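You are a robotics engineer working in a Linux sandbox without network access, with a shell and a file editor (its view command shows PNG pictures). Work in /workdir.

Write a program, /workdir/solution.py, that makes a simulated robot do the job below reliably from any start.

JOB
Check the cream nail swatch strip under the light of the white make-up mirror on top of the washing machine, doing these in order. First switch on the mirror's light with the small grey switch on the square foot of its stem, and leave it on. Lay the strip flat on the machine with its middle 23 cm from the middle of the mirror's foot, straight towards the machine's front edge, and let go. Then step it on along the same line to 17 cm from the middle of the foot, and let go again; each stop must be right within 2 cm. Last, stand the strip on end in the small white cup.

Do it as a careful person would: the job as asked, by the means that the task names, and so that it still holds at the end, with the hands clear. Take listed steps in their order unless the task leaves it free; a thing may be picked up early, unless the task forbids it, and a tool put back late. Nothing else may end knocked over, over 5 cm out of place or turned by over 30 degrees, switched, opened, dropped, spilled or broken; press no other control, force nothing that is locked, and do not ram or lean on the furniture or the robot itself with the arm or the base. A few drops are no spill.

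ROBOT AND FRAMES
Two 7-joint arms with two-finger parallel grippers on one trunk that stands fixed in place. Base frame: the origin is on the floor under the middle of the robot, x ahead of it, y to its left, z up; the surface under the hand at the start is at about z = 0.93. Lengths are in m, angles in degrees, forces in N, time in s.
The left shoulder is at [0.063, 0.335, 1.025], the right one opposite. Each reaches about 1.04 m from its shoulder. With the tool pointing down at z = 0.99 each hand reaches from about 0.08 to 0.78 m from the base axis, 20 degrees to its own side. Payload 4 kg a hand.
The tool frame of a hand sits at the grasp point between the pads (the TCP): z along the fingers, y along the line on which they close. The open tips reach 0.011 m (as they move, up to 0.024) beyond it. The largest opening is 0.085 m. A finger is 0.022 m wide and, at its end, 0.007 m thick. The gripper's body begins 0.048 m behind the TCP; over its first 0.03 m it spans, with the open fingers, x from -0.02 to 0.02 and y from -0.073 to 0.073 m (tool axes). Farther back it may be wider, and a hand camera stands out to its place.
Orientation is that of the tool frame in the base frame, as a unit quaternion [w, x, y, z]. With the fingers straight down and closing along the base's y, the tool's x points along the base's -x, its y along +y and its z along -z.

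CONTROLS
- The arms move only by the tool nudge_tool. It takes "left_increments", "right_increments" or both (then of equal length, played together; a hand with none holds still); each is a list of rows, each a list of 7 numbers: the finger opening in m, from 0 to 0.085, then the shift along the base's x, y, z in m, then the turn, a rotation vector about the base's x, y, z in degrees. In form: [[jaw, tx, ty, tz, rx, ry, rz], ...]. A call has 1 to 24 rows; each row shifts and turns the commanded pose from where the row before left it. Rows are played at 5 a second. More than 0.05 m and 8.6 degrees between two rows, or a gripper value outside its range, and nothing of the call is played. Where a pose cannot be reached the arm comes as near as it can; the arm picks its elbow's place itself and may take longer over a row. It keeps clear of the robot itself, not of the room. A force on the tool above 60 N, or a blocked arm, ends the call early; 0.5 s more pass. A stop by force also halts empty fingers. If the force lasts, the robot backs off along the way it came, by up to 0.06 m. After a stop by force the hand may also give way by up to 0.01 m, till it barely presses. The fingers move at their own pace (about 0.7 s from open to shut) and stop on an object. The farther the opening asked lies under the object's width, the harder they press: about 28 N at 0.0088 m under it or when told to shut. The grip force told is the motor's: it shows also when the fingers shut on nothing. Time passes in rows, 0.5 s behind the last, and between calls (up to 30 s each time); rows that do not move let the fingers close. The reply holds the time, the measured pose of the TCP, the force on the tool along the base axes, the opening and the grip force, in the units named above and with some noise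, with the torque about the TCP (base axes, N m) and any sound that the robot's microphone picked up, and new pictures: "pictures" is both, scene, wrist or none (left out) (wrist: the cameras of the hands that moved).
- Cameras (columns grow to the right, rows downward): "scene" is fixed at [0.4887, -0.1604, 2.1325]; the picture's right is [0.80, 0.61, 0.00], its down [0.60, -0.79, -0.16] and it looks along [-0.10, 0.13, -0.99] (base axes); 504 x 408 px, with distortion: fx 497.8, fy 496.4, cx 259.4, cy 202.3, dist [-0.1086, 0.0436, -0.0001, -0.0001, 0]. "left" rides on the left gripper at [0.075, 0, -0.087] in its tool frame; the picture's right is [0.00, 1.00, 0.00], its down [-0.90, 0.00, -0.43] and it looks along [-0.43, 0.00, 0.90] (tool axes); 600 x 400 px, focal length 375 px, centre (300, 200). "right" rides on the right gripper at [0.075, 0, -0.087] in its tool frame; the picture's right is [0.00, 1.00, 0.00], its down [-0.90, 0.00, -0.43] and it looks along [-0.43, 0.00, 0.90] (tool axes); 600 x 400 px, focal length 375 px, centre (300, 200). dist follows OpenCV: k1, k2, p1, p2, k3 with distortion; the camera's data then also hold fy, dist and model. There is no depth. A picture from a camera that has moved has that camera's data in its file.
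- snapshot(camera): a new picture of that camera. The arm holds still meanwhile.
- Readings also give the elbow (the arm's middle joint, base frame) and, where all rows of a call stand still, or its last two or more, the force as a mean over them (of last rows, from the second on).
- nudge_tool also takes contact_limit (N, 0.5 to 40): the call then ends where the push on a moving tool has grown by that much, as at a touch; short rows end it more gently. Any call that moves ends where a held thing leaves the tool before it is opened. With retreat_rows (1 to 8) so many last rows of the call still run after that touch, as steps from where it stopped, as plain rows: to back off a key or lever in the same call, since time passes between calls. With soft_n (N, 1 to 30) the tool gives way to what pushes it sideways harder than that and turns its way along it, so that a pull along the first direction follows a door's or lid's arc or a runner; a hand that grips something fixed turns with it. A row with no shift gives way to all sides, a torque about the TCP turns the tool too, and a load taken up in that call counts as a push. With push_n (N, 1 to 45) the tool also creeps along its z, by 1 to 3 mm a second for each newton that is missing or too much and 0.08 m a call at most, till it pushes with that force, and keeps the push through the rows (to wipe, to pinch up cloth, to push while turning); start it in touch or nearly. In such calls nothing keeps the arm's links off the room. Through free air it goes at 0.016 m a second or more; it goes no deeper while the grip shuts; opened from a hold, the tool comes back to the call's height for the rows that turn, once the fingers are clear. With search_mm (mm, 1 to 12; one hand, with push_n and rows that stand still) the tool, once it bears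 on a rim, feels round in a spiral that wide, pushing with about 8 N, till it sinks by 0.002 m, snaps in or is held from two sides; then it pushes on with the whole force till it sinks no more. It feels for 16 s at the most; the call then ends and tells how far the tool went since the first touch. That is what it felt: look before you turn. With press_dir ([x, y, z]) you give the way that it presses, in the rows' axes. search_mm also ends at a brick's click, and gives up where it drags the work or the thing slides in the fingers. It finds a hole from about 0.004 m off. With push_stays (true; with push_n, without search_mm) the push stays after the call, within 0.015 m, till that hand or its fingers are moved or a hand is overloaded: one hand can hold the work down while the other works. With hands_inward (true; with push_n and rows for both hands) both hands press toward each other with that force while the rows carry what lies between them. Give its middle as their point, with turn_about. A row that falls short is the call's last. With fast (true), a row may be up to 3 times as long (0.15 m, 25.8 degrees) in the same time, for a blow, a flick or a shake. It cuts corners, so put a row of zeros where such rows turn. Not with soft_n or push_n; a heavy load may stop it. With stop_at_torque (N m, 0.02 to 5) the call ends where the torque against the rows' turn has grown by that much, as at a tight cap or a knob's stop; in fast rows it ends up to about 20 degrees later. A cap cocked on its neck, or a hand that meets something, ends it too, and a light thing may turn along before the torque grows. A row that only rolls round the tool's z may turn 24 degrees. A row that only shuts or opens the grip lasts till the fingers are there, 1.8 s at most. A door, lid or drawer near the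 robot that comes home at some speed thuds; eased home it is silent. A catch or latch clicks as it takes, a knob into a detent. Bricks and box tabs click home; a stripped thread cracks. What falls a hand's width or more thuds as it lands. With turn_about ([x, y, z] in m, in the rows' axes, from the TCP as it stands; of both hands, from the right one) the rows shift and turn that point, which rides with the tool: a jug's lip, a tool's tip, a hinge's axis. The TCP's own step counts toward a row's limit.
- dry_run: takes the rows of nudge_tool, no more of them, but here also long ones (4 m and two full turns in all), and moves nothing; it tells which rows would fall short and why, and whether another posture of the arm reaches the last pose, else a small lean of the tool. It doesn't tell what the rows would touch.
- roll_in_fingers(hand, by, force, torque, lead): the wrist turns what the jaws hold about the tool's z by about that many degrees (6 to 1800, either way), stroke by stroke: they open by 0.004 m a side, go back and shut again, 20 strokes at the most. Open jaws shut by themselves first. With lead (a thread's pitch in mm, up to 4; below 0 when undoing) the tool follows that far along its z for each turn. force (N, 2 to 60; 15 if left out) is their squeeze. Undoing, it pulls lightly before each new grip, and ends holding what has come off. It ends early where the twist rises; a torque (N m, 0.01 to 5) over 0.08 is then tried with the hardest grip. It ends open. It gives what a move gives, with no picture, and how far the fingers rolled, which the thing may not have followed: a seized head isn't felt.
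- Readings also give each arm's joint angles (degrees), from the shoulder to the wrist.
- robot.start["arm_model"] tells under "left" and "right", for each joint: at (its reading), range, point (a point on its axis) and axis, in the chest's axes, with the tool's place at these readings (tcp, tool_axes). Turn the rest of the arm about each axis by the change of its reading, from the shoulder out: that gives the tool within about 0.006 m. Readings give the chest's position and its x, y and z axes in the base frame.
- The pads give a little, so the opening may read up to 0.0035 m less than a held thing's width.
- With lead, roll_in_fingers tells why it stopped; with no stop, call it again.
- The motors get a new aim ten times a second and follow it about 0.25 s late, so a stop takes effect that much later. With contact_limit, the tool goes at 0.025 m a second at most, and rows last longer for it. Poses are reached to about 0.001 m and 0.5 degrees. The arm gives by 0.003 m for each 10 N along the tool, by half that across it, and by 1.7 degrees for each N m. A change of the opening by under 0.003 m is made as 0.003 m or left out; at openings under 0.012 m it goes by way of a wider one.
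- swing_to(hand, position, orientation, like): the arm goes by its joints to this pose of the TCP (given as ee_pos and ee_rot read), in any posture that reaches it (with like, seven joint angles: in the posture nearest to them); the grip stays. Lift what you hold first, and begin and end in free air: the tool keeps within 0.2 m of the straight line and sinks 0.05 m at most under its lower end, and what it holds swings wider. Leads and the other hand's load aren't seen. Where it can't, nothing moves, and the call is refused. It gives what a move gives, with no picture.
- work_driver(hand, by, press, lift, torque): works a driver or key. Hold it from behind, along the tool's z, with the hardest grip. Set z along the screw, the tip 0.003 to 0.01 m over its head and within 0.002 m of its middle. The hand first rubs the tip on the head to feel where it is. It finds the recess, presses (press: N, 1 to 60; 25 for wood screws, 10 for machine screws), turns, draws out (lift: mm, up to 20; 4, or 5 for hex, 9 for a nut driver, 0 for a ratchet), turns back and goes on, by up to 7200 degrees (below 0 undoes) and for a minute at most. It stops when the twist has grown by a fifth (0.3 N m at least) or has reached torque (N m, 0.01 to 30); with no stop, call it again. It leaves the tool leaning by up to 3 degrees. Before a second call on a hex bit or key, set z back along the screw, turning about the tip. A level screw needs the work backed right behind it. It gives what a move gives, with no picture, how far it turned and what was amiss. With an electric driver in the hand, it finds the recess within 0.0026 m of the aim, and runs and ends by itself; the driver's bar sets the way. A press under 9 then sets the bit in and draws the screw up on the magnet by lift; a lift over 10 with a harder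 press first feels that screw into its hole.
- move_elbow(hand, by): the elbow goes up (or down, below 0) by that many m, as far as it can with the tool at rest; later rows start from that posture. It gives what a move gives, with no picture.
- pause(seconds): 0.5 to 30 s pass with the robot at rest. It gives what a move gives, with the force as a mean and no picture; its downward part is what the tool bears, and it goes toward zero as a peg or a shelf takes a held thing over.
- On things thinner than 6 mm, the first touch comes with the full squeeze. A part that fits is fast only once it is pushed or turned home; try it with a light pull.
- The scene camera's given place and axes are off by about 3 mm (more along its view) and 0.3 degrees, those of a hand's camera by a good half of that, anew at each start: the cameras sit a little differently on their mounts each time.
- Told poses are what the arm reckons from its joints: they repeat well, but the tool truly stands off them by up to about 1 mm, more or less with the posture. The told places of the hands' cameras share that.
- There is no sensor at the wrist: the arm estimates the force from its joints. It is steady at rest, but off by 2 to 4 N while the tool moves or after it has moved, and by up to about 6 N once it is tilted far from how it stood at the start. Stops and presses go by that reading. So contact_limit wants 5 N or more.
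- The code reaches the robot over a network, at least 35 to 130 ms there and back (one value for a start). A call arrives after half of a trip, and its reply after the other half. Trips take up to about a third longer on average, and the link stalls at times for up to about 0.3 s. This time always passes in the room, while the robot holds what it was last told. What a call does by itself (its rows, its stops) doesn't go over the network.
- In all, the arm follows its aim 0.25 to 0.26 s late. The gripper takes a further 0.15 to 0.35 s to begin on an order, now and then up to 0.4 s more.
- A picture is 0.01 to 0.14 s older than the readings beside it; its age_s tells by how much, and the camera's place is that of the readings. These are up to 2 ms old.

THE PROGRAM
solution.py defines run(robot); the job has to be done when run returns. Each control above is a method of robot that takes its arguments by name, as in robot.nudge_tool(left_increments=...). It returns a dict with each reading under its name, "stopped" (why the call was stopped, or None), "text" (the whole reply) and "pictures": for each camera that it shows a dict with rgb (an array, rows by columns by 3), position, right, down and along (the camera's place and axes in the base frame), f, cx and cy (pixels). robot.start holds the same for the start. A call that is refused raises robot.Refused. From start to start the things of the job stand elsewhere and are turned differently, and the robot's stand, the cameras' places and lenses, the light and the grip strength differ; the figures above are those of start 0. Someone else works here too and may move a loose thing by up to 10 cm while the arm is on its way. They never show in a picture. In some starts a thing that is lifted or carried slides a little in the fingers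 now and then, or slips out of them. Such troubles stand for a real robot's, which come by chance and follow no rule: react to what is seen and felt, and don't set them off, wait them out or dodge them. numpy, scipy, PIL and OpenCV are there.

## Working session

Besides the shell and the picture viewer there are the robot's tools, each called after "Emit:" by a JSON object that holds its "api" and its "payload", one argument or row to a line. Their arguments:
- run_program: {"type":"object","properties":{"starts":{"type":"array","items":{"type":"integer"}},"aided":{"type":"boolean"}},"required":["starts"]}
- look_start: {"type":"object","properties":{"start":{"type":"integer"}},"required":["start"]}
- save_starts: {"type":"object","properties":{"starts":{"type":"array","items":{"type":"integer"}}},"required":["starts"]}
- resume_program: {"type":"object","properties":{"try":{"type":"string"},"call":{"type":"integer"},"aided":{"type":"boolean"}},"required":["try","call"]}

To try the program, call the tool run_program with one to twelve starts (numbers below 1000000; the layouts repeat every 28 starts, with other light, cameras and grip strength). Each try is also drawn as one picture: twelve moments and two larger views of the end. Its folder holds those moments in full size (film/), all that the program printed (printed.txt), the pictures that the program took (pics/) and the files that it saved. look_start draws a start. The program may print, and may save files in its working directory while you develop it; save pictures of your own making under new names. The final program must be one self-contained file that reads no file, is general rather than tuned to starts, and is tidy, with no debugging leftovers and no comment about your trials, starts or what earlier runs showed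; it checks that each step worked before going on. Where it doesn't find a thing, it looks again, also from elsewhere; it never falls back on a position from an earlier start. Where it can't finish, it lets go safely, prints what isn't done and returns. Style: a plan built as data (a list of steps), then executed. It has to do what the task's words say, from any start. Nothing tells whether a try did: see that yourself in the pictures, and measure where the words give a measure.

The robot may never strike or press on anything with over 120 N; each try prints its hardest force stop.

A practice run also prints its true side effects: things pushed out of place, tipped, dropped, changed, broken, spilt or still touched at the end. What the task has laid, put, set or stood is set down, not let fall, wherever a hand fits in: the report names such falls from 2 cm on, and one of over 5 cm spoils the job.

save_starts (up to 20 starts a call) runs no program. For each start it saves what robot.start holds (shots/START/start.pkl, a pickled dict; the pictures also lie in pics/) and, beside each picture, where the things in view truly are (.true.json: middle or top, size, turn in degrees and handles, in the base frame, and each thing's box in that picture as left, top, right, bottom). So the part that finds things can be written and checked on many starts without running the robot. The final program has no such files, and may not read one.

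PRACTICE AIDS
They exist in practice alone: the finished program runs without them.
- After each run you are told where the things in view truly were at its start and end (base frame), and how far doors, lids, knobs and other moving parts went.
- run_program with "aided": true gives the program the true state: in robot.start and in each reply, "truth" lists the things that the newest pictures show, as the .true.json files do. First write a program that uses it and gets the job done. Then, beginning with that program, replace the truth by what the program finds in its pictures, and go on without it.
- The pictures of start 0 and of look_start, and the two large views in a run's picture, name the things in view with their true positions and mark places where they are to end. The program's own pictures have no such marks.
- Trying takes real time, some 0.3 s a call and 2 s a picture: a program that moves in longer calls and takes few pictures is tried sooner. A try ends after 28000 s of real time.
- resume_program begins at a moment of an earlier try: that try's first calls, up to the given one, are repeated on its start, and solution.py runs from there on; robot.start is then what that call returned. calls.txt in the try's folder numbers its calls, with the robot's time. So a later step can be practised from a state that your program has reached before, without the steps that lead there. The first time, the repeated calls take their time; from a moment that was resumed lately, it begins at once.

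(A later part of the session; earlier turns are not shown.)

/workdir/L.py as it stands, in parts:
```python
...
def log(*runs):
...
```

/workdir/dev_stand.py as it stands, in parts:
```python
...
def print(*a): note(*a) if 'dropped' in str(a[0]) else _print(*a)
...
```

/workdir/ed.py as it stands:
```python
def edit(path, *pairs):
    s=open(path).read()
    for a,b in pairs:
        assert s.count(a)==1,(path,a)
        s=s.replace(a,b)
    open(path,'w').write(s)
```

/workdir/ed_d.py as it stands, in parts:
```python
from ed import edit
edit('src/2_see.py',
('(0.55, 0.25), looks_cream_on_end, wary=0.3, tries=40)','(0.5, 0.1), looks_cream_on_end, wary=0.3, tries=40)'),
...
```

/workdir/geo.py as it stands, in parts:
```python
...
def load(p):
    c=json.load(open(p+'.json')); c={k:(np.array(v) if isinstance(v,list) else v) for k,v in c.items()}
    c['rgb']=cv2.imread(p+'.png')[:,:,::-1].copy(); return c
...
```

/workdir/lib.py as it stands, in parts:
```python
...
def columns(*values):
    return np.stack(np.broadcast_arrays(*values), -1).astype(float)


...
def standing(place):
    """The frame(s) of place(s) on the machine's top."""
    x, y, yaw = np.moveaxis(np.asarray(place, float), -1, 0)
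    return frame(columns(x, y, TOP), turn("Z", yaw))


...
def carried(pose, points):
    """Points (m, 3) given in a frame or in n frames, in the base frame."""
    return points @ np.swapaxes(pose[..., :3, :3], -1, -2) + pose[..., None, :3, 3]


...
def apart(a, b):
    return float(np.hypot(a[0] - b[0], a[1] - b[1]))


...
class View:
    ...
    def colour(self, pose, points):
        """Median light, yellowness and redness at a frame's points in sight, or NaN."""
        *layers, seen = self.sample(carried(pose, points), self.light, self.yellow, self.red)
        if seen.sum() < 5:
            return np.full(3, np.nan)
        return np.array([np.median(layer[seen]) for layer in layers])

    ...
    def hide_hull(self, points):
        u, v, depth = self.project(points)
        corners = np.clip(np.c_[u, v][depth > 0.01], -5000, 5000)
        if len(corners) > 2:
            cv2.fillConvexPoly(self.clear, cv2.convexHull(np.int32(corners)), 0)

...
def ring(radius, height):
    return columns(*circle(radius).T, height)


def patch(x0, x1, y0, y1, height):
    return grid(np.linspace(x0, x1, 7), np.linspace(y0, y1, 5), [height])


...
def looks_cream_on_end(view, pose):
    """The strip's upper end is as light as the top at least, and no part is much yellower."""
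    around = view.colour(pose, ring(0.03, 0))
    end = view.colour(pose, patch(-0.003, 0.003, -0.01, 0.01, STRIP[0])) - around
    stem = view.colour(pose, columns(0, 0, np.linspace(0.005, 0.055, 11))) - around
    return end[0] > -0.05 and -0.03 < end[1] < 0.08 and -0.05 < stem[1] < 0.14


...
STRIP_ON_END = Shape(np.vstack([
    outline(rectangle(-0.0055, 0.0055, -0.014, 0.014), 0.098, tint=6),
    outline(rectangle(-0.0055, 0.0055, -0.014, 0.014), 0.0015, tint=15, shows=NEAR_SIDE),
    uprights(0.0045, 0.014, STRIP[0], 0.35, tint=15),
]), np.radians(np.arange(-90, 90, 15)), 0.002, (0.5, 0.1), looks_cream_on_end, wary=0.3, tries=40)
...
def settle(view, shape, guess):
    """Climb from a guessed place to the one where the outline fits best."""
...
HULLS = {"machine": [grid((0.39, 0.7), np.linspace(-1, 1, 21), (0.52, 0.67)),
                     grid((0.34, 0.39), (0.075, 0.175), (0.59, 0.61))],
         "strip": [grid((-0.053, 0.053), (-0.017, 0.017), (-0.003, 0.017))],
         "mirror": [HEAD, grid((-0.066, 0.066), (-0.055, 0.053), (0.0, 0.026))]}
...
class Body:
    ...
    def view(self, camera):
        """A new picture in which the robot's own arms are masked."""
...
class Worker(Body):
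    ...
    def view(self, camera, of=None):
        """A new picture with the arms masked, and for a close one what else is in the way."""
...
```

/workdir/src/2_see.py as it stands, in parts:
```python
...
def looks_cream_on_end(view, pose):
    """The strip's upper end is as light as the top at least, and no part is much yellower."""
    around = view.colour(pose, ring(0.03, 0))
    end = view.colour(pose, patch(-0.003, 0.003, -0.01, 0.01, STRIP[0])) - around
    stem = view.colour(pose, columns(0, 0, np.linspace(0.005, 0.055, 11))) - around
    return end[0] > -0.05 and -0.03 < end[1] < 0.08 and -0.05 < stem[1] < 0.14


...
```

```bash
cd /workdir; cat src/5_job.py
```

```text
# --------------------------------------------------------------- the robot

# Joint angles at which either arm is out of the other's way and of the scene camera's.
PARKED = np.radians([15, -17, 28, 101, 3, 80, 23])
PARKED_ROOM = {"left": block(-0.1, 0.42, 0.34, 0.6, 1.1, 1.6, 0.02, 0.08),
               "right": block(-0.1, 0.42, -0.6, -0.34, 1.1, 1.6, 0.02, 0.08)}
# Stances from which a hand's camera can search the machine's top.
LOOKOUTS = [(hand, np.r_[0.36, side * y, 1.22, np.radians([side * azimuth, lean, 0])])
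            for hand, side in (("right", -1), ("left", 1))
            for y, azimuth, lean in ((0.2, 0, 20), (0.24, 0, 45), (0.2, -15, 60))]


class Body:
    """The robot's controls, and what is known of its state."""

    def __init__(self, robot):
        self.robot = robot
        self.readings = dict(robot.start)
        self.arms = {hand: Arm(robot.start, hand) for hand in HANDS}
        self.stances = {hand: stance_near(self.pose(hand), np.zeros(6)) for hand in HANDS}
        self.openings = dict.fromkeys(HANDS, WIDE)
        self.heard = None

    def call(self, control, **arguments):
        try:
            reply = getattr(self.robot, control)(**arguments)
        except self.robot.Refused as refusal:
            raise Setback(f"{control} was refused: {refusal}") from refusal
        self.readings.update(reply)
        self.heard = reply.get("heard")
        return reply

    def posture(self, hand):
        return np.radians(self.readings[f"{hand}_joint angles"])

    def pose(self, hand):
        w, x, y, z = self.readings[f"{hand}_ee_rot"]
        return frame(self.readings[f"{hand}_ee_pos"], Rotation.from_quat([x, y, z, w]).as_matrix())

    def width(self, hand):
        return self.readings[f"{hand}_gripper_width"]

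    def holds(self, hand):
        return self.openings[hand] == SHUT and self.width(hand) > 0.007

    def grip(self, hand, opening):
        if opening != self.openings[hand]:
            self.openings[hand] = opening
            self.call("nudge_tool", **{f"{hand}_increments": [[opening] + [0.0] * 6] * 2})

    def move(self, hand, goal, bend=(0, 0, 0), step=0.035, touch=None, press=None):
        """Move towards a stance; returns why it stopped, if it did.

        With touch it ends at that force; with press it pushes down that hard meanwhile.
        """
        stances = path(self.stances[hand], goal, np.array(bend), step, 0.12)
        poses = tool_pose(stances)
        steps = difference(poses[:-1], poses[1:])
        rows = columns(self.openings[hand], *steps.T[:3], *np.degrees(steps.T[3:]))
        guard = {"contact_limit": touch} if touch else {}
        if press:
            guard = {"push_n": press, "press_dir": [0, 0, -1]}
        for part in np.array_split(rows, (len(rows) + 23) // 24):
            stopped = self.call("nudge_tool", **{f"{hand}_increments": part.tolist()}, **guard)["stopped"]
            if stopped:
                nearest = stances[np.argmin(distances(self.pose(hand), poses))]
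                self.stances[hand] = stance_near(self.pose(hand), nearest)
                return stopped
        self.stances[hand] = stance_near(self.pose(hand), goal) if press else goal
        return None

    def go(self, hand, goal, **manner):
        """Move to a stance through what should be free air, and make up for a small miss."""
        for tolerance in (0.0035, 0.005, 0.007):
            stopped = self.move(hand, goal, **manner)
            if stopped:
                raise Setback(stopped)
            if distances(self.pose(hand), tool_pose(goal[None]))[0] < tolerance:
                return
            self.stances[hand], manner = stance_near(self.pose(hand), goal), {"touch": 10}
        raise Setback("the arm fell short")

    def swing(self, hand, posture):
        pose = self.arms[hand].forward(posture[None])[0][0]
        x, y, z, w = Rotation.from_matrix(pose[:3, :3]).as_quat().tolist()
        stopped = self.call("swing_to", hand=hand, position=pose[:3, 3].tolist(),
                            orientation=[w, x, y, z], like=np.degrees(posture).tolist())["stopped"]
        self.stances[hand] = stance_near(self.pose(hand) if stopped else pose, np.zeros(6))
        if stopped:
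            raise Setback(stopped)

    def view(self, camera):
        """A new picture in which the robot's own arms are masked."""
        view = View(self.call("snapshot", camera=camera)["pictures"][camera])
        for hand, arm in self.arms.items():
            centres, radii = arm.spheres(self.posture(hand)[None], min(self.width(hand), WIDE))
            view.hide_spheres(centres[0], radii + 0.002)
        return view


# ----------------------------------------------------------------- the job

class Worker(Body):
    """Keeps track of the things on the machine and works on them."""

    def __init__(self, robot):
        super().__init__(robot)
        self.places = {}
        self.shapes = {}            # in which the things were last seen
        self.lost = set(SHAPES)     # things whose places can't be trusted
        self.measured = set()       # things whose places were taken from close by
        self.marks = {}             # places as the less exact scene camera sees them
        self.finders = {}           # the cameras whose finds still await a close look
        self.doubted = []           # (camera, thing, place) that a close look didn't bear out
        self.vain_looks = []        # tool poses from which a close look found nothing
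        self.parked = set()
        self.held = None            # the strip's frame in the tool's
        self.taken_at = None        # the stance at which the strip was picked up
        self.setbacks = 0           # within the present step
        self.troubled = False       # whether there has been a setback at all
        self.vanished = False       # whether the strip was found neither lying nor in the cup

    # Looking

    def find(self, view, name, around=None, shunned=()):
        """The best sighting of a thing, anywhere or around a place; None if it isn't there."""
        bounds, guesses = np.array([0.15, 0.6, -0.28, 0.28]), []
        if name != "machine":
            bounds = np.repeat(self.places["machine"][:2], 2) + (0.0, 0.6, -0.38, 0.315)
        if around is not None:
            bounds = np.clip(square(around, 0.13), bounds[[0, 0, 2, 2]], bounds[[1, 1, 3, 3]])
            guesses = [around, around + (0, 0, np.pi)]
        shunned = [*shunned, *(self.places[other] for other in {"pot", "cup"} - {name} - self.lost)]
        shapes = [SHAPES[name]]
        if name == "strip" and self.troubled:
            shapes += [STRIP_FACE_DOWN, STRIP_ON_SIDE] + [STRIP_ON_END] * self.vanished
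        found = [s for shape in shapes for s in sightings(view, shape, bounds, guesses)
                 if all(apart(s.place, other) > 0.03 for other in shunned)]
        return max(found, key=merit, default=None)

    def view(self, camera, of=None):
        """A new picture with the arms masked, and for a close one what else is in the way."""
        view = super().view(camera)
        for hand in HANDS:
            if self.held is not None and self.holds(hand):
                view.hide_hull(carried(self.pose(hand) @ self.held, *HULLS["strip"]))
        if of not in (None, "mirror"):
            self.mask(view, "mirror")
        return view

    def mask(self, view, name):
        """Hide a thing that stands in the way of seeing others."""
        if name not in self.lost:
            for points in HULLS.get(name, ()):
                view.hide_hull(carried(standing(self.places[name]), points))

    def has_left(self, view, name, place, leeway):
        """Whether a view shows that a thing is no longer at a place."""
        there = settle(view, self.shapes[name], place)
        found = self.find(view, name, place) if there.seen > 0.6 else None
        if found is not None:
            return apart((found if found.fit > there.fit + 0.05 else there).place, place) > leeway
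        return there.seen > 0.35 and there.fit < 0.3 * min(there.seen / 0.6, 1)

    def accept(self, name, sighting):
        self.places[name], self.shapes[name] = sighting.place, sighting.shape
        self.lost.discard(name)

    def lose(self, name):
        self.lost.add(name)
        self.measured.discard(name)
        self.marks.pop(name, None)

    def look(self, camera):
        """Notice in a new picture what has moved, and search it for what is lost."""
        view, scene = self.view(camera), camera == "scene"
        for name in SHAPES:
            if scene and name != "machine" and name not in self.lost:
                leeway = 0.006 if name in self.marks else 0.02
                if self.has_left(view, name, self.marks.get(name, self.places[name]), leeway):
                    self.lose(name)
            if name in self.lost and (name != "strip" or self.held is None):
                doubted = [doubt[2] for doubt in self.doubted if doubt[:2] == (camera, name)]
                found = self.find(view, name, shunned=doubted)
                if found is not None:
                    self.accept(name, found)
                    self.finders[name] = camera
                    if scene:
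                        self.marks[name] = found.place
            if "machine" in self.lost:
                break
            self.mask(view, name)
        # The scene camera is off by about as much everywhere as it is at the mirror.
        if "mirror" in self.marks.keys() & self.measured:
            error = (self.marks["mirror"] - self.places["mirror"]) * (1, 1, 0)
            for name in self.marks.keys() - self.measured:
                self.places[name] = self.marks[name] - error

    def cameras(self):
        """The cameras to look through in turn, each with a new point of view."""
        yield "scene"
        if len(self.parked) < len(HANDS):
            self.park(*HANDS)
            yield "scene"
        for hand, stance in LOOKOUTS:
            self.travel(hand, Leg(stance[None], WIDE, bends=True))
            yield hand

    def locate(self, *names):
        """Bring the places up to date, looking from elsewhere until these things are found."""
        for camera in self.cameras():
            self.look(camera)
            missing = self.lost & {"machine", *names}
            if not missing:
                return
        self.doubted.clear()
        raise Setback("not found: " + ", ".join(sorted(missing)))

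    def inspect(self, hand, name):
        """Measure a thing's place with the camera of a hand that is over it."""
        view = self.view(hand, of=name)
        found, finder = self.find(view, name, self.places[name]), self.finders.pop(name, None)
        if found is None:
            self.doubted.append((finder, name, self.places[name]))
            self.vain_looks.append(self.pose(hand))
            self.lose(name)
            raise Setback(f"the {name} isn't where it was expected")
        if name in self.marks and apart(found.place, self.marks[name]) > 0.02:
            del self.marks[name]
        self.accept(name, found)
        self.measured.add(name)
        return view

    def sees_strip_in_cup(self):
        return any(stands_in_cup(self.view(camera), self.places["cup"]) for camera in self.cameras())

    # Getting about

    def solids(self, hand):
        """What the arm has to keep clear of, with the other arm parked."""
        robot = [POLE] + [PARKED_ROOM[other] for other in HANDS if other != hand]
        return solids_at(self.places) + [("robot", solid) for solid in robot]

    def costs(self, hand, legs, costs):
        return try_route(self.arms[hand], self.solids(hand), self.posture(hand),
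                         self.stances[hand], legs, costs)

    def travel(self, hand, leg, **manner):
        """Go a leg by the best way round what stands in between."""
        self.park(*(other for other in HANDS if other != hand))
        cost, _, bend = try_leg(self.arms[hand], self.solids(hand), self.posture(hand)[None],
                                self.stances[hand][None], leg)
        if not np.isfinite(cost[0]):
            raise Setback("there is no free way")
        self.parked.discard(hand)
        self.go(hand, leg.goal[0], bend=bend[0], **manner)

    def park(self, *hands):
        for hand in hands:
            if hand in self.parked:
                continue
            if self.places:
                home = stance_near(self.arms[hand].forward(PARKED[None])[0][0], np.zeros(6))
                with contextlib.suppress(Setback):
                    self.travel(hand, Leg(home[None], self.width(hand), bends=True))
            self.swing(hand, PARKED)
            self.parked.add(hand)

    def choose(self, route, options, hands=HANDS, **supposed):
        """The hand and the option (as one row) that go a route best; None if none can."""
        values, costs = options
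        # After a setback other options get their turn, above all those with a new point of view.
        costs = costs + np.random.default_rng(self.setbacks).random(len(costs)) * 0.2 * self.setbacks
        least, choice = np.inf, None
        for part in np.array_split(np.argsort(costs), 1 + len(costs) // 160):
            legs = route({**self.places, **supposed}, values[part])
            repeats = sum(distances(pose, tool_pose(legs[0].goal)) < 0.06 for pose in self.vain_looks)
            for hand in hands if costs[part[0]] < least else ():
                totals = self.costs(hand, legs, costs[part] + repeats)
                if totals.min() < least:
                    least, choice = totals.min(), (hand, values[part[totals.argmin()], None])
        return choice

    def survey(self, name, route, options, hands=HANDS):
        """Bring a hand over a thing and measure its place; returns the hand and its route."""
        for _ in range(4):
            choice = self.choose(route, options, hands)
            if choice is None:
                raise Setback(f"there is no way to the {name}")
            hand, option = choice
            self.travel(hand, route(self.places, option)[0])
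            if self.held is None:
                self.grip(hand, WIDE)
            self.inspect(hand, name)
            legs = route(self.places, option)
            settled = np.abs((legs[0].goal[0] - self.stances[hand]) * POSE_SCALE).max() < 0.025
            if settled and np.isfinite(self.costs(hand, legs[1:], np.zeros(1))[0]):
                return hand, legs
        raise Setback(f"the {name} can't be got in reach")

    def approach(self, name, route, options, hands=HANDS):
        """Survey a thing, go close over it and see that it is still there."""
        for _ in range(3):
            hand, legs = self.survey(name, route, options, hands)
            if self.held is None:
                self.grip(hand, legs[1].opening)
            self.go(hand, legs[1].goal[0], touch=10)
            if not self.has_left(self.view(hand, of=name), name, self.places[name], 0.006):
                return hand, legs
            self.go(hand, legs[0].goal[0])
            self.locate(name)
        raise Setback(f"the {name} doesn't stay in one place")

    # Handling the strip

    def lower(self, hand, leg, touch):
        """Go down a leg until something is felt; returns how far that was above its end."""
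        self.move(hand, leg.goal[0], step=0.003, touch=touch)
        return self.stances[hand][2] - leg.goal[0, 2]

    def pick(self, hand, take, lift):
        if self.lower(hand, take, 8) > 0.003:
            raise Setback("a finger met something beside the strip")
        self.grip(hand, SHUT)
        self.lose("strip")
        flat, on_side = np.abs(self.width(hand) - STRIP[1:]) < 0.005
        if not (flat or on_side):
            raise Setback("the fingers didn't close on the strip")
        self.held = lift.held[0] if flat else lift.held[0] @ ON_SIDE
        self.taken_at = take.goal[0]
        self.go(hand, lift.goal[0], step=0.01)

    def set_down(self, hand, put, *retreat):
        """Lower the strip until it rests, let go and draw back."""
        above = self.stances[hand]
        early = self.lower(hand, put._replace(goal=moved(put.goal, -0.002)), 7) > 0.016
        if not self.holds(hand):
            raise Setback("the strip slipped out of the fingers")
        if early:
            self.go(hand, above, step=0.01)
            raise Setback("the strip met something on its way down")
        self.grip(hand, put.opening)
        self.held = None
        for leg in retreat:
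            self.go(hand, leg.goal[0], step=0.015)

    def free_strip(self):
        """Slide the strip under the finger tips until there is room to pinch it."""
        for _ in range(3):
            if self.choose(roomy_pick_route, PICK_OPTIONS) or not self.choose(drag_route, DRAG_OPTIONS):
                return
            hand, (_, _, touch, end, *retreat) = self.approach("strip", drag_route, DRAG_OPTIONS)
            shift = end.goal[0] - touch.goal[0]
            self.lower(hand, touch._replace(goal=moved(touch.goal, -0.002)), 7)
            self.move(hand, self.stances[hand] + shift, step=0.003, press=10)
            self.lose("strip")
            for leg in retreat:
                self.go(hand, leg.goal[0], step=0.015)
            self.grip(hand, WIDE)
            self.inspect(hand, "strip")

    def shift_strip(self, place):
        """Take the strip, lay it down at a place and measure where it lies."""
        self.places["stop"] = place
        hand, (_, _, take, lift, carry, *put_down) = self.approach("strip", lay_route, LAY_OPTIONS)
        self.pick(hand, take, lift)
        self.travel(hand, carry)
        self.set_down(hand, *put_down)
        self.grip(hand, WIDE)
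        self.places["strip"] = place
        self.inspect(hand, "strip")

    def withdraw(self):
        """Put back what is held, let go and park the arms."""
        self.troubled = True
        for hand in HANDS:
            if self.holds(hand) and self.held is not None:
                way_back = Leg(moved(self.taken_at, LIFT)[None], STRIP[1], self.held[None], bends=True)
                with contextlib.suppress(Setback):
                    self.travel(hand, way_back)
                on_top = moved(self.stances[hand], TOP - self.stances[hand][2])
                self.move(hand, on_top, step=0.004, touch=7)
            if self.holds(hand):
                self.grip(hand, min(WIDE, self.width(hand) + 0.016))
            if self.stances[hand][2] < TOP + 0.1:
                self.move(hand, moved(self.stances[hand], LIFT), step=0.01)
                self.move(hand, hover(self.stances[hand]))
        self.held = None
        self.park(*HANDS)
        for hand in HANDS:
            self.grip(hand, WIDE)

    # The steps

    def switch_on(self):
        self.locate("mirror")
        for force in (18, 28, 40):
            hand, (watch, above, touch) = self.approach("mirror", press_route, PRESS_OPTIONS)
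            self.lower(hand, touch._replace(goal=moved(touch.goal, -0.006 - 0.0013 * force)), force)
            clicked = "click" in str(self.heard)
            self.go(hand, above.goal[0], step=0.01)
            self.go(hand, watch.goal[0])
            self.grip(hand, WIDE)
            glow = ring_glow(self.inspect(hand, "mirror"), self.places["mirror"])
            dark = glow < -0.15
            if glow > -0.03 or (clicked and not dark):
                return
        raise Setback("the light doesn't come on")

    def stop(self, distance):
        """The place that far from the middle of the foot, towards the front edge."""
        self.locate("mirror")
        if "mirror" not in self.measured:
            self.survey("mirror", press_route, PRESS_OPTIONS)
        foot = carried(standing(self.places["mirror"]), FOOT_MIDDLE[None])[0, :2]
        yaw = self.places["machine"][2]
        return np.r_[foot - distance * heading(yaw), yaw]

    def lay(self, distance):
        stop = self.stop(distance)
        if "strip" in self.lost:
            self.locate("strip")
        self.free_strip()
        self.shift_strip(stop)
        if self.shapes["strip"] is STRIP_ON_SIDE:
            raise Setback("the strip lies on its side")
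        miss = apart(self.places["strip"], self.stop(distance))
        if miss > 0.01:
            raise Setback(f"the strip lies {100 * miss:.1f} cm off its stop")

    def way_to_cup(self, places, options):
        route = on_end_route if self.shapes["strip"] is STRIP_ON_END else cup_route
        return route(places, options)

    def make_room(self):
        """Lay the strip in a roomier place if it can't be taken to the cup from where it is."""
        if self.shapes["strip"] is STRIP_ON_END or self.choose(cup_route, CUP_OPTIONS):
            return
        self.free_strip()
        for place in roomy_places(self.places):
            if (self.choose(cup_route, CUP_OPTIONS, strip=place)
                    and self.choose(lay_route, LAY_OPTIONS, stop=place)):
                self.shift_strip(place)
                return

    def stand_in_cup(self):
        self.locate("cup")
        if "strip" in self.lost:
            try:
                self.locate("strip")
            except Setback:
                if self.sees_strip_in_cup():
                    return
                self.vanished = True
                self.locate("strip")
        self.make_room()
        hand, (_, _, take, lift, *_) = self.approach("strip", self.way_to_cup, CUP_OPTIONS)
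        self.pick(hand, take, lift)
        self.look("scene")
        _, (_, _, *put_down) = self.approach(
            "cup", lambda places, options: insert_route(places, options, self.held),
            INSERT_OPTIONS, [hand])
        self.set_down(hand, *put_down)
        self.park(hand)
        if not self.sees_strip_in_cup():
            raise Setback("the strip isn't seen in the cup")


Step = namedtuple("Step", "words action arguments")

PLAN = [
    Step("switch on the mirror's light", Worker.switch_on, ()),
    Step("lay the strip 23 cm from the mirror's foot", Worker.lay, (0.23,)),
    Step("step the strip on to 17 cm from the mirror's foot", Worker.lay, (0.17,)),
    Step("stand the strip on end in the cup", Worker.stand_in_cup, ()),
]
ATTEMPTS = 12


def carry_out(worker, step):
    """Try a step until it has worked, starting afresh after each setback."""
    for attempt in range(ATTEMPTS):
        worker.setbacks = attempt
        try:
            step.action(worker, *step.arguments)
            return True
        except Setback as setback:
            print(f"Setback while trying to {step.words}: {setback}")
            with contextlib.suppress(Setback):
                worker.withdraw()
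    return False


def run(robot):
    worker = Worker(robot)
    with contextlib.suppress(Setback):
        worker.park(*HANDS)
    for index, step in enumerate(PLAN):
        if not carry_out(worker, step):
            print("Not done: " + "; ".join(left.words for left in PLAN[index:]))
            return
        print(f"Done: {step.words}")
```

```bash
cd /workdir; for f in dev.py dev_stand.py dev_slip.py s15.py s6.py s11.py s12.py s13.py L.py; do echo "=== $f"; cat $f; done
```

```text
=== dev.py


# ---- development only
import pickle, time, traceback, builtins
_run = run
np.set_printoptions(precision=4, suppress=True, linewidth=200)
LOG = []
W = {}
OUT = []
def note(*a): OUT.append(' '.join(str(x) for x in a))
def print(*a): note(*a); builtins.print(str(a[0]).replace('Setback while trying to ', 'SB ')[:150]) if not str(a[0]).startswith('Done') else None
def _truth(reply):
    T = {t['name']: t for t in reply.get('truth', [])}
    out = {}
    if 'mirror light switch' in T: out['mirror'] = np.array(T['mirror light switch']['pivot'][:2]) - [.037, -.033]
    for k, n in (('strip', 'nail swatch'), ('cup', 'rinsing cup'), ('pot', 'gel polish pot')):
        if n in T: out[k] = np.array(T[n]['centre'])
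    return T, out
_call = Body.call
def call(self, control, **a):
    W['w'] = self; W['n'] = W.get('n', 0) + 1
    r = _call(self, control, **a)
    if control == 'snapshot':
        T, out = _truth(r); W['T'] = out
        p = dict(r['pictures'][a['camera']]); p['rgb'] = cv2.imencode('.png', p['rgb'])[1]
        LOG.append(dict(n=W['n'], camera=a['camera'], picture=p, T=T, truth=out, readings={k: v for k, v in self.readings.items() if k not in ('pictures', 'truth', 'arm_model')},
                        places=dict(self.places), held=self.held, stack=[f.name for f in traceback.extract_stack()[-9:-1]]))
        s = T.get('nail swatch')
        note(f"  {W['n']} snap {a['camera']}", {k: v.round(3).tolist() for k, v in out.items()}, s and (s['yaw'], s['tilt']))
    else:
        h = a.get('hand') or ('left' if 'left_increments' in a else 'right')
        note(f"  {W['n']} t{r['t']} {control[:5]} {h[0]} {r[h + '_ee_pos']} q{np.round(r[h + '_joint angles']).astype(int).tolist()} w{r[h + '_gripper_width']} F{r[h + '_wrist_force']}", r.get('heard') or '', (r['stopped'] or '')[:110])
    return r
Body.call = call
def _wrap(name, show):
    f = getattr(Worker, name)
    def g(self, *a, **k):
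        t = time.process_time(); r = f(self, *a, **k); note(f'  -> {name} {time.process_time() - t:.1f}s', show(self, r, *a)); return r
    setattr(Worker, name, g)
def _err(w, n): return f"{n} {w.places[n][:2].round(3)} {np.degrees(w.places[n][2]):.1f}" + (f" e{((w.places[n][:2] - W['T'][n][:2]) * 1000).round(1)}" if n in W['T'] else '')
_wrap('choose', lambda w, r, *a: r)
_wrap('has_left', lambda w, r, v, n, *a: (n, bool(r)))
_wrap('lower', lambda w, r, *a: round(r, 4))
_wrap('sees_strip_in_cup', lambda w, r, *a: r)
_wrap('inspect', lambda w, r, h, n, *a: _err(w, n) + (f' glow {ring_glow(r, w.places[n]):.2f}' if n == 'mirror' else ''))
_wrap('look', lambda w, r, *a: (' | '.join(_err(w, n) for n in w.places if n != 'stop'), w.lost))
def run(robot):
    try: _run(robot)
    except Exception: note(traceback.format_exc()); traceback.print_exc()
    pickle.dump(LOG, open('log.pkl', 'wb')); open('dev.txt', 'w').write('\n'.join(OUT) + '\n')
=== dev_stand.py


# ---- development only: leave the strip standing on end beside the cup, as a slip can
STOOD = {'n': 0}
_inspect = Worker.inspect
def inspect(self, hand, name):
    v = _inspect(self, hand, name)
    if name == 'cup' and self.held is not None and STOOD['n'] < 1:
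        STOOD['n'] += 1
        s = self.stances[hand]; at = carried(self.pose(hand) @ self.held, STRIP[None] * [0, 0, .5])[0]
        m = self.places['machine']; at[0] = max(at[0], m[0] + 0.02); at[1] = np.clip(at[1], m[1] - .3, m[1] + .295)
        rng = np.random.default_rng(int(abs(at[0]) * 1e6))
        put = upright_in(at, self.held[None], s[3:4] + rng.uniform(-.15, .15), s[5:6])[0]
        self.go(hand, moved(put, 0.08)); self.move(hand, moved(put, -CUP_FLOOR - 0.003), step=0.004, touch=7)
        self.grip(hand, 0.046); self.go(hand, moved(self.stances[hand], 0.08), step=0.01); self.grip(hand, SHUT)
        self.call("snapshot", camera="scene"); note('DROP 0 0 0')
        raise Setback('dropped')
    return v
Worker.inspect = inspect
_print = print
def print(*a): note(*a) if 'dropped' in str(a[0]) else _print(*a)
PLAN[1:3] = [PLAN[2]]
=== dev_slip.py


# ---- development only: let the strip fall on the way to the cup
DROPS = {'n': 0}
_move = Body.move
def move(self, hand, goal, bend=(0, 0, 0), step=0.035, touch=None, press=None):
    stack = [f.name for f in traceback.extract_stack()]
    if self.held is not None and 'survey' in stack and 'stand_in_cup' in stack and 'shift_strip' not in stack and DROPS['n'] < 2 and goal[2] - self.stances[hand][2] > 0.1:
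        DROPS['n'] += 1
        rng = np.random.default_rng(int(abs(goal[0]) * 1e6))
        stances = path(self.stances[hand], goal, np.array(bend), step, 0.12)
        k = int(np.argmax(stances[:, 2] > stances[0, 2] + rng.uniform(0.02, 0.075))) + 1
        k = min(k, 24); poses = tool_pose(stances[:k + 1]); steps = difference(poses[:-1], poses[1:])
        rows = columns(0.0, *steps.T[:3], *np.degrees(steps.T[3:])); rows[-2:, 0] = 0.036
        self.call("nudge_tool", **{f"{hand}_increments": rows.tolist()})
        self.call("nudge_tool", **{f"{hand}_increments": [[0.036] + [0] * 6] * 2})
        self.stances[hand] = stance_near(self.pose(hand), stances[k])
        self.call("nudge_tool", **{f"{hand}_increments": [[0.036, 0, 0, 0.02, 0, 0, 0]] * 2 + [[0, 0, 0, 0, 0, 0, 0]] * 2})
        self.stances[hand] = stance_near(self.pose(hand), stances[k])
        self.call("snapshot", camera="scene")
        note('DROP', k, len(stances), round(stances[k, 2] - stances[0, 2] + LIFT, 3))
        return "dropped"
    return _move(self, hand, goal, bend, step, touch, press)
Body.move = move
ATTEMPTS = 12
_print = print
def print(*a): note(*a) if 'dropped' in str(a[0]) else _print(*a)
=== s15.py
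"""a strip lying close beside the cup: can it be got free?"""
from p9 import *
def case(s,seed):
    rng=np.random.default_rng([s,seed]); w=worker(s); P=w.places
    while True:
        p=np.r_[P['cup'][:2]+rng.uniform(.045,.075)*heading(rng.uniform(0,7)),rng.uniform(-1.6,1.6)]
        pts=footprint('strip',p); x,y=p[:2]-P['machine'][:2]
        if x>.02 and abs(y)<.3 and all(gaps(so,pts[None],0)[0]>0.0003 for n,so in solids_at(P) if n!='machine'): P['strip']=p; return w
def job(a):
    w=case(*a); P=w.places; p0=P['strip'].copy(); log=[]
    if w.choose(cup_route,CUP_OPTIONS): return a,'direct',None
    freed(w,log)
    return a,('free' if w.choose(pick_route,PICK_OPTIONS) else 'STUCK')+str(len(log)),(p0[:2]-P['cup'][:2]).round(3).tolist()+[round(np.degrees(p0[2]))]
if __name__=='__main__':
    import collections
    with Pool(2) as p: R=p.map(job,[(s,k) for k in range(int(sys.argv[1]),int(sys.argv[2])) for s in range(28)],1)
    print(collections.Counter(r[1] for r in R)); [print(r) for r in R if 'STUCK' in r[1]]
=== s6.py
from s4 import *
SHP=mk2(hx=.0055,hy=.014,top=.098,base=.0015,tint=15,tt=6,w=.35,wb=1,ux=.0045,uy=.014)
def feats(v,r):
    p=standing(r.place); around=v.colour(p,ring(.03,0))
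    end=v.colour(p,patch(-.003,.003,-.01,.01,.099))-around
    low=v.colour(p,columns(0,0,np.linspace(.005,.055,11)))-around
    return np.r_[r.fit,r.weakest,r.seen,end,low,around]
def job(e):
    v=prep(e); s=e['T']['nail swatch']; t=np.r_[s['centre'][:2],np.radians(s['yaw']+90)]
    b=np.repeat(e['places']['machine'][:2],2)+(0,.6,-.38,.315); out=[]
    rng=np.random.default_rng(0); r=max((settle(v,SHP,t+rng.normal(0,(.003,.003,.1))) for _ in range(3)),key=key)
    if r.seen>.5: out.append((1,e['id'][5:]+e['camera'][0],apart(r.place,t),feats(v,r)))
    for r in sightings(v,SHP,b):
        if r.fit>.45 and r.weakest>.1 and apart(r.place,t)>.012 and all(apart(r.place,e['truth'][o])>.03 for o in('cup','pot') if o in e['truth']): out.append((0,e['id'][5:]+e['camera'][0],apart(r.place,t),feats(v,r)))
    return out
if __name__=='__main__':
  with mp.Pool(2) as P: R=sum(P.map(job,F),[])
  np.set_printoptions(precision=2,suppress=True,linewidth=200,floatmode='fixed',sign=' ')
  for k in(1,0):
    for r in R:
        if r[0]==k and (k or (r[3][3]>-.3 and -.1<r[3][4]<.3 and 0<r[3][7]<.3)): print(k,f"{r[1]:9s} {1000*r[2]:4.0f}",r[3])
=== s11.py
import L,cv2,numpy as np,sys
from lib import *
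E=[e for e in L.log(int(sys.argv[1])) if e['held'] is None and 'inspect' in e['stack'] and 'stand_in_cup' in e['stack']]
A=L.log(int(sys.argv[1])); tiles=[]
for e in E:
    T=[x['T']['nail swatch'] for x in A if x['start']==e['start'] and x['n']<=e['n'] and 'nail swatch' in x['T']][-1]
    if abs(T['centre'][2]-.98)>.002: continue
    v=L.view(e)
    for pts in HULLS['mirror']: v.hide_hull(carried(standing(e['places']['mirror']),pts))
    t=np.r_[T['centre'][:2],np.radians(T['yaw']+90)]; r=settle(v,STRIP_ON_END,t); g=e['places']['strip']
    print(e['id'],e['camera'],'guess err',(1000*(g-t)[:2]).round(),round(np.degrees(wrapped(g[2]-t[2],np.pi))),f"fit {r.fit:.2f} weak {r.weakest:.2f} seen {r.seen:.2f}",looks_cream_on_end(v,standing(r.place)),believable(v,r))
    if r.seen>.1: im=L.bgr(v,True); L.draw(v,carried(standing(t),STRIP_ON_END.edges[:,:3]),im); tiles.append(L.label(cv2.resize(im,(390,260),interpolation=cv2.INTER_AREA),e['id']))
L.sheet(tiles[:20],5)
=== s12.py
"""s12.py OUT RUN...: all sightings of the strip, on end and lying, in the logged pictures of aided runs"""
import L,numpy as np,pickle,multiprocessing as mp,sys,glob
from lib import *
LY=(SHAPES['strip'],STRIP_FACE_DOWN,STRIP_ON_SIDE); END=STRIP_ON_END._replace(least=(.4,0),wary=0)
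def job(f):
    out=[]; seen=set(); last={}; troubled=False
    for e in pickle.load(open(f,'rb')):
        for o,n in(('cup','rinsing cup'),('pot','gel polish pot'),('strip','nail swatch')):
            if n in e['T']: last[o]=e['T'][n]
        s=last.get('strip'); P=e['places']
        if s is None or e['held'] is not None or not {'machine','mirror','strip'}<=P.keys() or 'stand_in_cup' not in e['stack'] or 'sees_strip_in_cup' in e['stack'] or '<genexpr>' in e['stack']: continue
        z=s['centre'][2]; state='end' if abs(z-.98)<.002 else 'lie' if z<.95 else 'other'
        k=(e['camera'],tuple(np.round(e['picture']['position'],2)),tuple(np.round(s['centre'],2)))
        if k in seen or state=='other': continue
        seen.add(k)
        kind='scene' if e['camera']=='scene' else 'close' if 'inspect' in e['stack'] or ('approach' in e['stack'] and 'locate' not in e['stack']) else 'lookout'
        v=L.view(e); g=P['strip']
        for n in('machine','mirror'):
            for pts in HULLS[n]: v.hide_hull(carried(standing(P[n]),pts))
        b=np.repeat(P['machine'][:2],2)+(0,.6,-.38,.315); gs=()
        if kind=='close': b=np.clip(square(g,.13),b[[0,0,2,2]],b[[1,1,3,3]]); gs=(g,g+(0,0,np.pi))
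        al=lambda shs:[(r.fit,r.weakest,r.seen,apart(r.place,s['centre'])) for sh in shs for r in sightings(v,sh,b,gs) if all(apart(r.place,last[o]['centre'])>.03 for o in('cup','pot') if o in last)]
        vis=settle(v,END,np.r_[s['centre'][:2],np.radians(s['yaw']+90)]).seen if state=='end' else 1
        out.append(dict(id=f"{f[5:-8]}:{e['n']}",kind=kind,end=state=='end',on=al([END]),ly=al(LY),vis=vis))
    return out
if __name__=='__main__':
  R=[]
  with mp.Pool(2,maxtasksperchild=2) as P:
    for r in P.imap_unordered(job,[f for r in sys.argv[2:] for f in sorted(glob.glob(f'runs/{int(r):03d}_*/log.pkl'))]): R+=r; pickle.dump(R,open(sys.argv[1],'wb'))
  print(len(R))
=== s13.py
import pickle,collections,sys
R=[r for f in sys.argv[1:] for r in pickle.load(open(f,'rb'))]; key=lambda r:2*r[0]+r[1]+r[2]
for least,wary,hand in[((.55,.25),.3,9),((.55,.25),.3,.7),((.55,.25),.3,.5),((.5,.1),.3,9),((.5,.1),.3,.7),((.5,.1),.3,.5),((.5,.05),.1,.7)]:
    C=collections.Counter()
    for r in R:
        if r['end'] and r['vis']<.6: continue
        c=[(key(x)-hand,'on',x) for x in r['on'] if x[0]>least[0]+wary*(1-x[2]) and x[1]>least[1]]+[(key(x),'ly',x) for x in r['ly']]
        b=max(c,default=None)
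        res='none' if b is None else b[1]+('' if b[2][3]<.012 else '~' if b[2][3]<.07 else '!')
        C[('END' if r['end'] else 'lie',r['kind'],res)]+=1
    print(least,wary,hand)
    for g in('END','lie'): print('  ',g,' | '.join(k+' '+' '.join(f"{c[2]}:{n}" for c,n in sorted(C.items()) if c[:2]==(g,k)) for k in('scene','lookout','close')))
=== L.py
import pickle,sys,glob,cv2,numpy as np
from lib import *
ST=pickle.load(open('shots/0/start.pkl','rb')); ARMS={h:Arm(ST,h) for h in HANDS}
def log(*runs):
    out=[]
    for run in runs:
        for d in sorted(glob.glob(f'runs/{int(run):03d}_*/log.pkl')):
            L=pickle.load(open(d,'rb')); s=d.split('start')[1].split('/')[0]
            for e in L:
                if 'mirror light switch' in e['T']: e['truth']['mirror']=np.array(e['T']['mirror light switch']['pivot'][:2])-[.037,-.033]
            for e in L: e['run']=int(run); e['start']=s; e['id']=f"{run}/{s}:{e['n']}"
            out+=L
    return out
def pic(e):
    p=dict(e['picture']); p['rgb']=cv2.imdecode(p['rgb'],1); return p
def view(e):
    v=View(pic(e)); r=e['readings']
    for h,a in ARMS.items():
        c,rad=a.spheres(np.radians([r[h+'_joint angles']]),min(r[h+'_gripper_width'],WIDE)); v.hide_spheres(c[0],rad+.002)
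    return v
def draw(v,pts,im,col=(0,255,0),k=1):
    u,w,d=v.project(pts)
    for a,b in zip(u,w):
        if abs(a)<5000 and abs(b)<5000: cv2.circle(im,(int(round((a+.5)*k-.5)),int(round((b+.5)*k-.5))),0 if k==1 else 1,col,-1)
def bgr(v,mask=False):
    im=np.ascontiguousarray(v.camera['rgb'][:,:,::-1])
    if mask: im[(v.clear>0)!=(cv2.erode(v.clear,None)>0)]=(255,0,255)
    return im
def sheet(tiles,cols,out='m1.png'):
    h=max(t.shape[0] for t in tiles); w=max(t.shape[1] for t in tiles)
    tiles=[np.pad(t,((0,h-t.shape[0]),(0,w-t.shape[1]),(0,0))) for t in tiles]; tiles+=[tiles[0]*0]*(-len(tiles)%cols)
    cv2.imwrite(out,np.vstack([np.hstack(tiles[i:i+cols]) for i in range(0,len(tiles),cols)]))
def label(im,t): cv2.putText(im,str(t),(3,14),0,.45,(0,0,255)); return im

def ortho(v,place,z,xr,yr,res=0.0002):
    xs=np.arange(*xr,res); ys=np.arange(*yr,res)[::-1]
    P=columns(xs[None,:],ys[:,None],z)
    return v.sample(P@standing(place)[:3,:3].T+standing(place)[:3,3],v.light,v.yellow)
def show(a,xr,yr,res=0.0002,pc=(1,99)):
    lo,hi=np.percentile(a,pc); im=cv2.cvtColor(np.uint8(np.clip((a-lo)/(hi-lo),0,1)*255),cv2.COLOR_GRAY2BGR)
    for x in np.arange(-.1,.1,.01):
        for y in np.arange(-.1,.1,.01):
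            cv2.circle(im,(int(round((x-xr[0])/res)),int(round((yr[1]-y)/res))),2 if abs(x*y)<1e-9 else 1,(0,0,255),-1)
    return im
```

```bash
cd /workdir; export OMP_NUM_THREADS=1; cat > s16.py <<'EOF'
"""colour features of the strip on end in close looks and of false on-end sightings"""
import L,numpy as np,pickle,sys,glob,multiprocessing as mp
from lib import *
END=STRIP_ON_END._replace(test=lambda v,p:True)
def feats(v,place):
    p=standing(place); around=v.colour(p,ring(.03,0))
    end=v.colour(p,patch(-.003,.003,-.01,.01,.1))-around
    low=v.colour(p,columns(0,0,np.linspace(.005,.055,11)))-around
    return np.r_[end,low,around]
def job(f):
    out=[]; seen=set(); last={}
    for e in pickle.load(open(f,'rb')):
        for o,n in(('cup','rinsing cup'),('pot','gel polish pot'),('strip','nail swatch')):
            if n in e['T']: last[o]=e['T'][n]
        s=last.get('strip'); P=e['places']
        if s is None or e['held'] is not None or not {'machine','mirror','strip'}<=P.keys() or 'stand_in_cup' not in e['stack'] or 'sees_strip_in_cup' in e['stack'] or '<genexpr>' in e['stack']: continue
        z=s['centre'][2]
        if abs(z-.98)>.002: continue
        k=(e['camera'],tuple(np.round(e['picture']['position'],2)),tuple(np.round(s['centre'],2)))
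        if k in seen: continue
        seen.add(k)
        kind='scene' if e['camera']=='scene' else 'close' if 'inspect' in e['stack'] or ('approach' in e['stack'] and 'locate' not in e['stack']) else 'lookout'
        v=L.view(e)
        for n in('machine','mirror'):
            for pts in HULLS[n]: v.hide_hull(carried(standing(P[n]),pts))
        t=np.r_[s['centre'][:2],np.radians(s['yaw']+90)]
        r=settle(v,END,t)
        if r.seen>.5: out.append((kind,f"{f[5:-8]}:{e['n']}",r.fit,r.weakest,r.seen,apart(r.place,t),feats(v,r.place),looks_cream_on_end(v,standing(r.place))))
    return out
if __name__=='__main__':
    np.set_printoptions(precision=2,suppress=True,linewidth=200,floatmode='fixed',sign=' ')
    with mp.Pool(2,maxtasksperchild=2) as P: R=sum(P.map(job,[f for r in sys.argv[1:] for f in sorted(glob.glob(f'runs/{int(r):03d}_*/log.pkl'))],1),[])
    for r in sorted(R,key=lambda r:r[0]):
        if r[0]=='close' or not r[7]: print(f"{r[0]:7s} {r[1]:20s} {r[2]:.2f} {r[3]:.2f} {r[4]:.2f} {1000*r[5]:3.0f}",r[6],r[7])
    import collections; print(collections.Counter((r[0],r[7]) for r in R))
EOF
python s16.py 33 34 35
```

```text
close   033_start14009:58    0.67 0.30 1.00   3 [ 0.23  0.02  0.00 -0.03 -0.00  0.00  5.21  0.15  0.07] True
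close   033_start14011:60    0.58 0.26 0.56   2 [  nan   nan   nan -0.01  0.01  0.00  5.21  0.15  0.08] False
close   033_start14011:79    0.78 0.73 1.00   7 [-0.05  0.04  0.01 -0.13  0.08  0.02  5.29  0.15  0.08] False
close   033_start14011:86    0.68 0.64 1.00   7 [-0.09  0.05  0.01 -0.17  0.08  0.02  5.31  0.15  0.07] False
close   033_start14012:104   0.73 0.52 0.94   6 [ 0.29  0.02 -0.00 -0.12  0.05  0.01  5.03  0.13  0.05] True
close   033_start14012:107   0.69 0.46 1.00   4 [ 0.38 -0.03  0.00 -0.02  0.04  0.02  4.86  0.16  0.05] True
close   033_start14012:119   0.78 0.67 1.00   1 [ 0.27  0.02  0.00 -0.19  0.09  0.02  5.08  0.13  0.07] True
close   033_start14012:122   0.72 0.53 1.00   0 [ 0.24  0.02  0.00 -0.18  0.09  0.02  5.06  0.13  0.07] True
close   033_start14013:83    0.70 0.44 1.00   1 [ 0.26 -0.01 -0.02 -0.07  0.05  0.01  5.23  0.14  0.06] True
close   033_start14013:85    0.69 0.48 1.00   2 [ 0.19  0.02 -0.00 -0.14  0.07  0.02  5.19  0.12  0.06] True
close   033_start14013:88    0.67 0.47 1.00   1 [ 0.42 -0.01 -0.00 -0.03  0.05  0.02  4.98  0.17  0.06] True
close   033_start14014:81    0.59 0.33 1.00   4 [ 0.10  0.02  0.00 -0.01  0.00  0.00  5.09  0.13  0.06] True
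close   033_start14015:114   0.76 0.61 1.00   2 [ 0.25  0.01  0.01  0.01  0.03  0.02  5.11  0.23  0.10] True
close   033_start14015:117   0.78 0.69 1.00   1 [ 0.12 -0.03 -0.00  0.03  0.01  0.02  5.05  0.25  0.10] False
close   033_start14015:122   0.73 0.50 1.00   2 [ 0.25  0.00  0.01  0.01  0.03  0.02  5.06  0.24  0.10] True
close   033_start14016:93    0.59 0.51 1.00   4 [ 0.13 -0.01  0.00  0.06 -0.02  0.00  5.06  0.16  0.06] True
close   034_start14009:83    0.67 0.27 1.00   3 [ 0.24  0.03  0.01 -0.08  0.01  0.00  5.11  0.14  0.06] True
close   034_start14009:85    0.65 0.32 1.00   2 [ 0.26  0.03  0.01 -0.04  0.01  0.00  5.05  0.15  0.06] True
close   034_start14009:88    0.52 -0.04 0.94   1 [ 0.19  0.02  0.01 -0.04  0.01  0.01  5.12  0.14  0.06] True
close   034_start14010:83    0.59 0.21 0.91   3 [-0.06  0.04  0.01  0.01  0.01  0.01  5.24  0.16  0.05] False
close   034_start14010:89    0.79 0.75 0.80   5 [ 0.24  0.02  0.01  0.02  0.05  0.02  5.13  0.19  0.08] True
close   034_start14010:95    0.57 0.10 1.00   1 [ 0.05  0.02  0.01 -0.02  0.01  0.02  5.30  0.16  0.05] True
close   034_start14010:101   0.85 0.79 1.00   4 [ 0.10  0.06  0.02  0.00  0.06  0.01  5.13  0.16  0.08] True
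close   034_start14010:117   0.62 0.19 1.00   2 [ 0.01  0.03  0.00 -0.04  0.01  0.01  5.32  0.15  0.05] True
close   034_start14010:123   0.86 0.81 1.00   3 [ 0.10  0.05  0.02 -0.02  0.06  0.02  5.26  0.14  0.06] True
close   034_start14010:126   0.57 0.15 1.00   1 [ 0.07  0.03 -0.00 -0.02  0.01  0.01  5.27  0.16  0.05] True
close   034_start14010:148   0.59 0.22 0.93   3 [-0.06  0.04  0.01 -0.01  0.00  0.01  5.21  0.16  0.05] False
close   034_start14010:171   0.58 0.22 0.80   7 [ 0.03  0.02 -0.00  0.02 -0.01  0.00  5.23  0.16  0.05] True
close   034_start14010:184   0.86 0.80 1.00   3 [ 0.05  0.06  0.02 -0.07  0.07  0.02  5.30  0.14  0.06] True
close   034_start14010:187   0.50 0.24 0.70   6 [-0.22  0.01 -0.01  0.10 -0.01 -0.00  5.22  0.17  0.06] False
close   034_start14011:195   0.55 0.37 0.58   1 [ nan  nan  nan  nan  nan  nan  nan  nan  nan] False
close   034_start14012:108   0.75 0.59 1.00   2 [ 0.26  0.02  0.00  0.01  0.03  0.01  5.16  0.15  0.07] True
close   034_start14012:111   0.60 0.26 0.99   6 [ 0.11 -0.03 -0.00 -0.02  0.01  0.01  4.97  0.18  0.07] False
close   034_start14014:90    0.61 0.28 1.00   3 [ 0.15  0.03  0.00  0.03 -0.02  0.00  5.14  0.14  0.06] True
close   034_start14014:93    0.55 0.31 1.00   2 [ 0.03  0.03  0.01  0.05 -0.02 -0.00  5.02  0.14  0.06] True
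close   034_start14014:121   0.66 0.45 1.00   3 [ 0.31  0.02  0.01 -0.03  0.04  0.02  4.95  0.15  0.06] True
close   034_start14014:123   0.82 0.67 1.00   2 [ 0.28  0.03  0.02 -0.00  0.04  0.02  4.90  0.16  0.06] True
close   034_start14014:125   0.81 0.68 1.00   1 [ 0.21  0.03  0.02 -0.00  0.03  0.02  4.89  0.16  0.06] True
close   034_start14014:128   0.70 0.35 1.00   4 [ 0.10 -0.02  0.00  0.05  0.02  0.01  4.74  0.17  0.07] True
close   034_start14015:83    0.58 0.15 1.00   3 [ 0.09  0.02  0.01 -0.01  0.00  0.00  5.29  0.20  0.11] True
close   034_start14015:115   0.56 0.16 1.00   3 [ 0.09  0.00 -0.03  0.02 -0.00  0.00  5.36  0.20  0.11] True
close   034_start14015:147   0.63 0.34 1.00   4 [ 0.15  0.02  0.00  0.06  0.00  0.00  5.17  0.20  0.11] True
close   034_start14015:215   0.63 0.25 1.00   5 [ 0.09  0.01  0.00 -0.01  0.00  0.00  5.29  0.20  0.11] True
close   034_start14015:250   0.52 0.19 0.65   3 [  nan   nan   nan  0.04  0.02  0.01  5.29  0.18  0.10] False
close   034_start14016:75    0.73 0.70 0.75   3 [ 0.05  0.03  0.00 -0.02  0.01  0.01  5.35  0.14  0.06] True
close   034_start14016:77    0.59 0.36 1.00   3 [ 0.07  0.04  0.01 -0.02  0.01  0.02  5.37  0.13  0.05] True
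close   034_start14016:79    0.66 0.36 1.00   4 [ 0.01  0.05  0.01 -0.05  0.01  0.01  5.32  0.13  0.05] True
close   034_start14016:81    0.58 0.13 1.00   3 [ 0.06  0.04  0.01 -0.02  0.01  0.02  5.37  0.13  0.05] True
close   034_start14016:105   0.59 0.20 0.98   5 [ 0.06  0.04  0.01 -0.02  0.01  0.02  5.34  0.13  0.05] True
close   035_start14010:65    0.82 0.74 1.00   4 [ 0.04  0.06  0.02 -0.02  0.07  0.02  5.22  0.16  0.08] True
close   035_start14010:68    0.88 0.86 1.00   3 [ 0.45  0.02  0.01  0.08  0.03  0.00  4.87  0.20  0.09] True
close   035_start14011:106   0.62 0.23 1.00   1 [-0.11  0.07  0.02  0.05  0.02  0.01  5.18  0.14  0.08] False
close   035_start14011:132   0.62 0.27 1.00   1 [-0.13  0.07  0.02  0.03  0.02  0.01  5.18  0.14  0.08] False
close   035_start14016:93    0.65 0.29 1.00   3 [-0.07  0.07  0.02 -0.01  0.03  0.01  5.29  0.11  0.06] False
close   035_start14017:115   0.60 0.29 1.00   2 [ 0.11  0.05  0.01 -0.22 -0.00  0.00  5.20  0.22  0.14] True
close   035_start14017:118   0.62 0.24 1.00   2 [ 0.37  0.01  0.00 -0.07 -0.01  0.00  4.95  0.22  0.14] True
close   035_start14019:66    0.76 0.57 1.00   1 [ 0.04  0.05  0.01  0.08 -0.01 -0.01  5.38  0.14  0.07] True
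close   035_start14019:106   0.67 0.43 1.00   3 [-0.18  0.10  0.03  0.00  0.05  0.01  5.16  0.15  0.08] False
close   035_start14019:125   0.68 0.49 1.00   3 [ 0.22  0.03  0.01  0.02  0.02  0.01  5.03  0.18  0.09] True
close   035_start14019:128   0.44 0.02 0.79   3 [ 0.51 -0.06 -0.00  0.15 -0.01  0.00  4.72  0.22  0.09] False
close   035_start14024:107   0.76 0.56 1.00   5 [ 0.12  0.03  0.01 -0.28  0.11  0.03  5.19  0.12  0.05] True
close   035_start14024:109   0.63 0.35 1.00   3 [ 0.11  0.03  0.00 -0.23  0.11  0.03  5.27  0.12  0.05] True
close   035_start14024:112   0.58 0.25 1.00   3 [ 0.09  0.03  0.01 -0.23  0.10  0.03  5.12  0.14  0.05] True
lookout 035_start14017:72    0.70 0.42 0.64   2 [  nan   nan   nan -0.24 -0.00 -0.00  5.19  0.22  0.14] False
lookout 035_start14024:79    0.79 0.77 1.00   3 [-0.06  0.06  0.02 -0.03  0.06  0.02  5.23  0.13  0.07] False
Counter({('close', np.True_): 48, ('lookout', np.True_): 28, ('scene', np.True_): 23, ('close', np.False_): 15, ('lookout', np.False_): 2})
```

```bash
cd /workdir; export OMP_NUM_THREADS=1; time python s12.py s12b.pkl 33 34 35; python s13.py s12b.pkl | sed -n 13,15p
python - <<'EOF'
from ed import edit
edit('src/2_see.py',('''    """The strip's upper end is as light as the top at least, and no part is much yellower."""''','''    """The strip's upper end is about as light as the top, and no part is much yellower."""'''),
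("return end[0] > -0.05 and -0.03 < end[1] < 0.08 and -0.05 < stem[1] < 0.14","return end[0] > -0.23 and -0.05 < end[1] < 0.12 and -0.05 < stem[1] < 0.14"))
EOF
cat src/*.py > lib.py; time python s12.py s12c.pkl 33 34 35; python s13.py s12c.pkl | sed -n 13,15p
```

```text
304
(0.5, 0.1) 0.3 0.7
   END scene on:22 on!:1 | lookout ly~:2 none:4 on:23 on~:1 | close none:10 on:49 on~:2
   lie scene ly:35 ly~:3 none:2 | lookout ly:5 none:3 on!:2 | close ly:78 none:3
304
(0.5, 0.1) 0.3 0.7
   END scene on:22 on!:1 | lookout ly~:2 none:3 on:24 on~:1 | close none:6 on:52 on!:1 on~:2
   lie scene ly:35 ly~:3 none:2 | lookout ly:5 none:3 on!:2 | close ly:78 none:3
real	2m41.619s
user	5m10.630s
sys	0m5.091s

real	2m41.604s
user	5m10.583s
sys	0m5.331s
```

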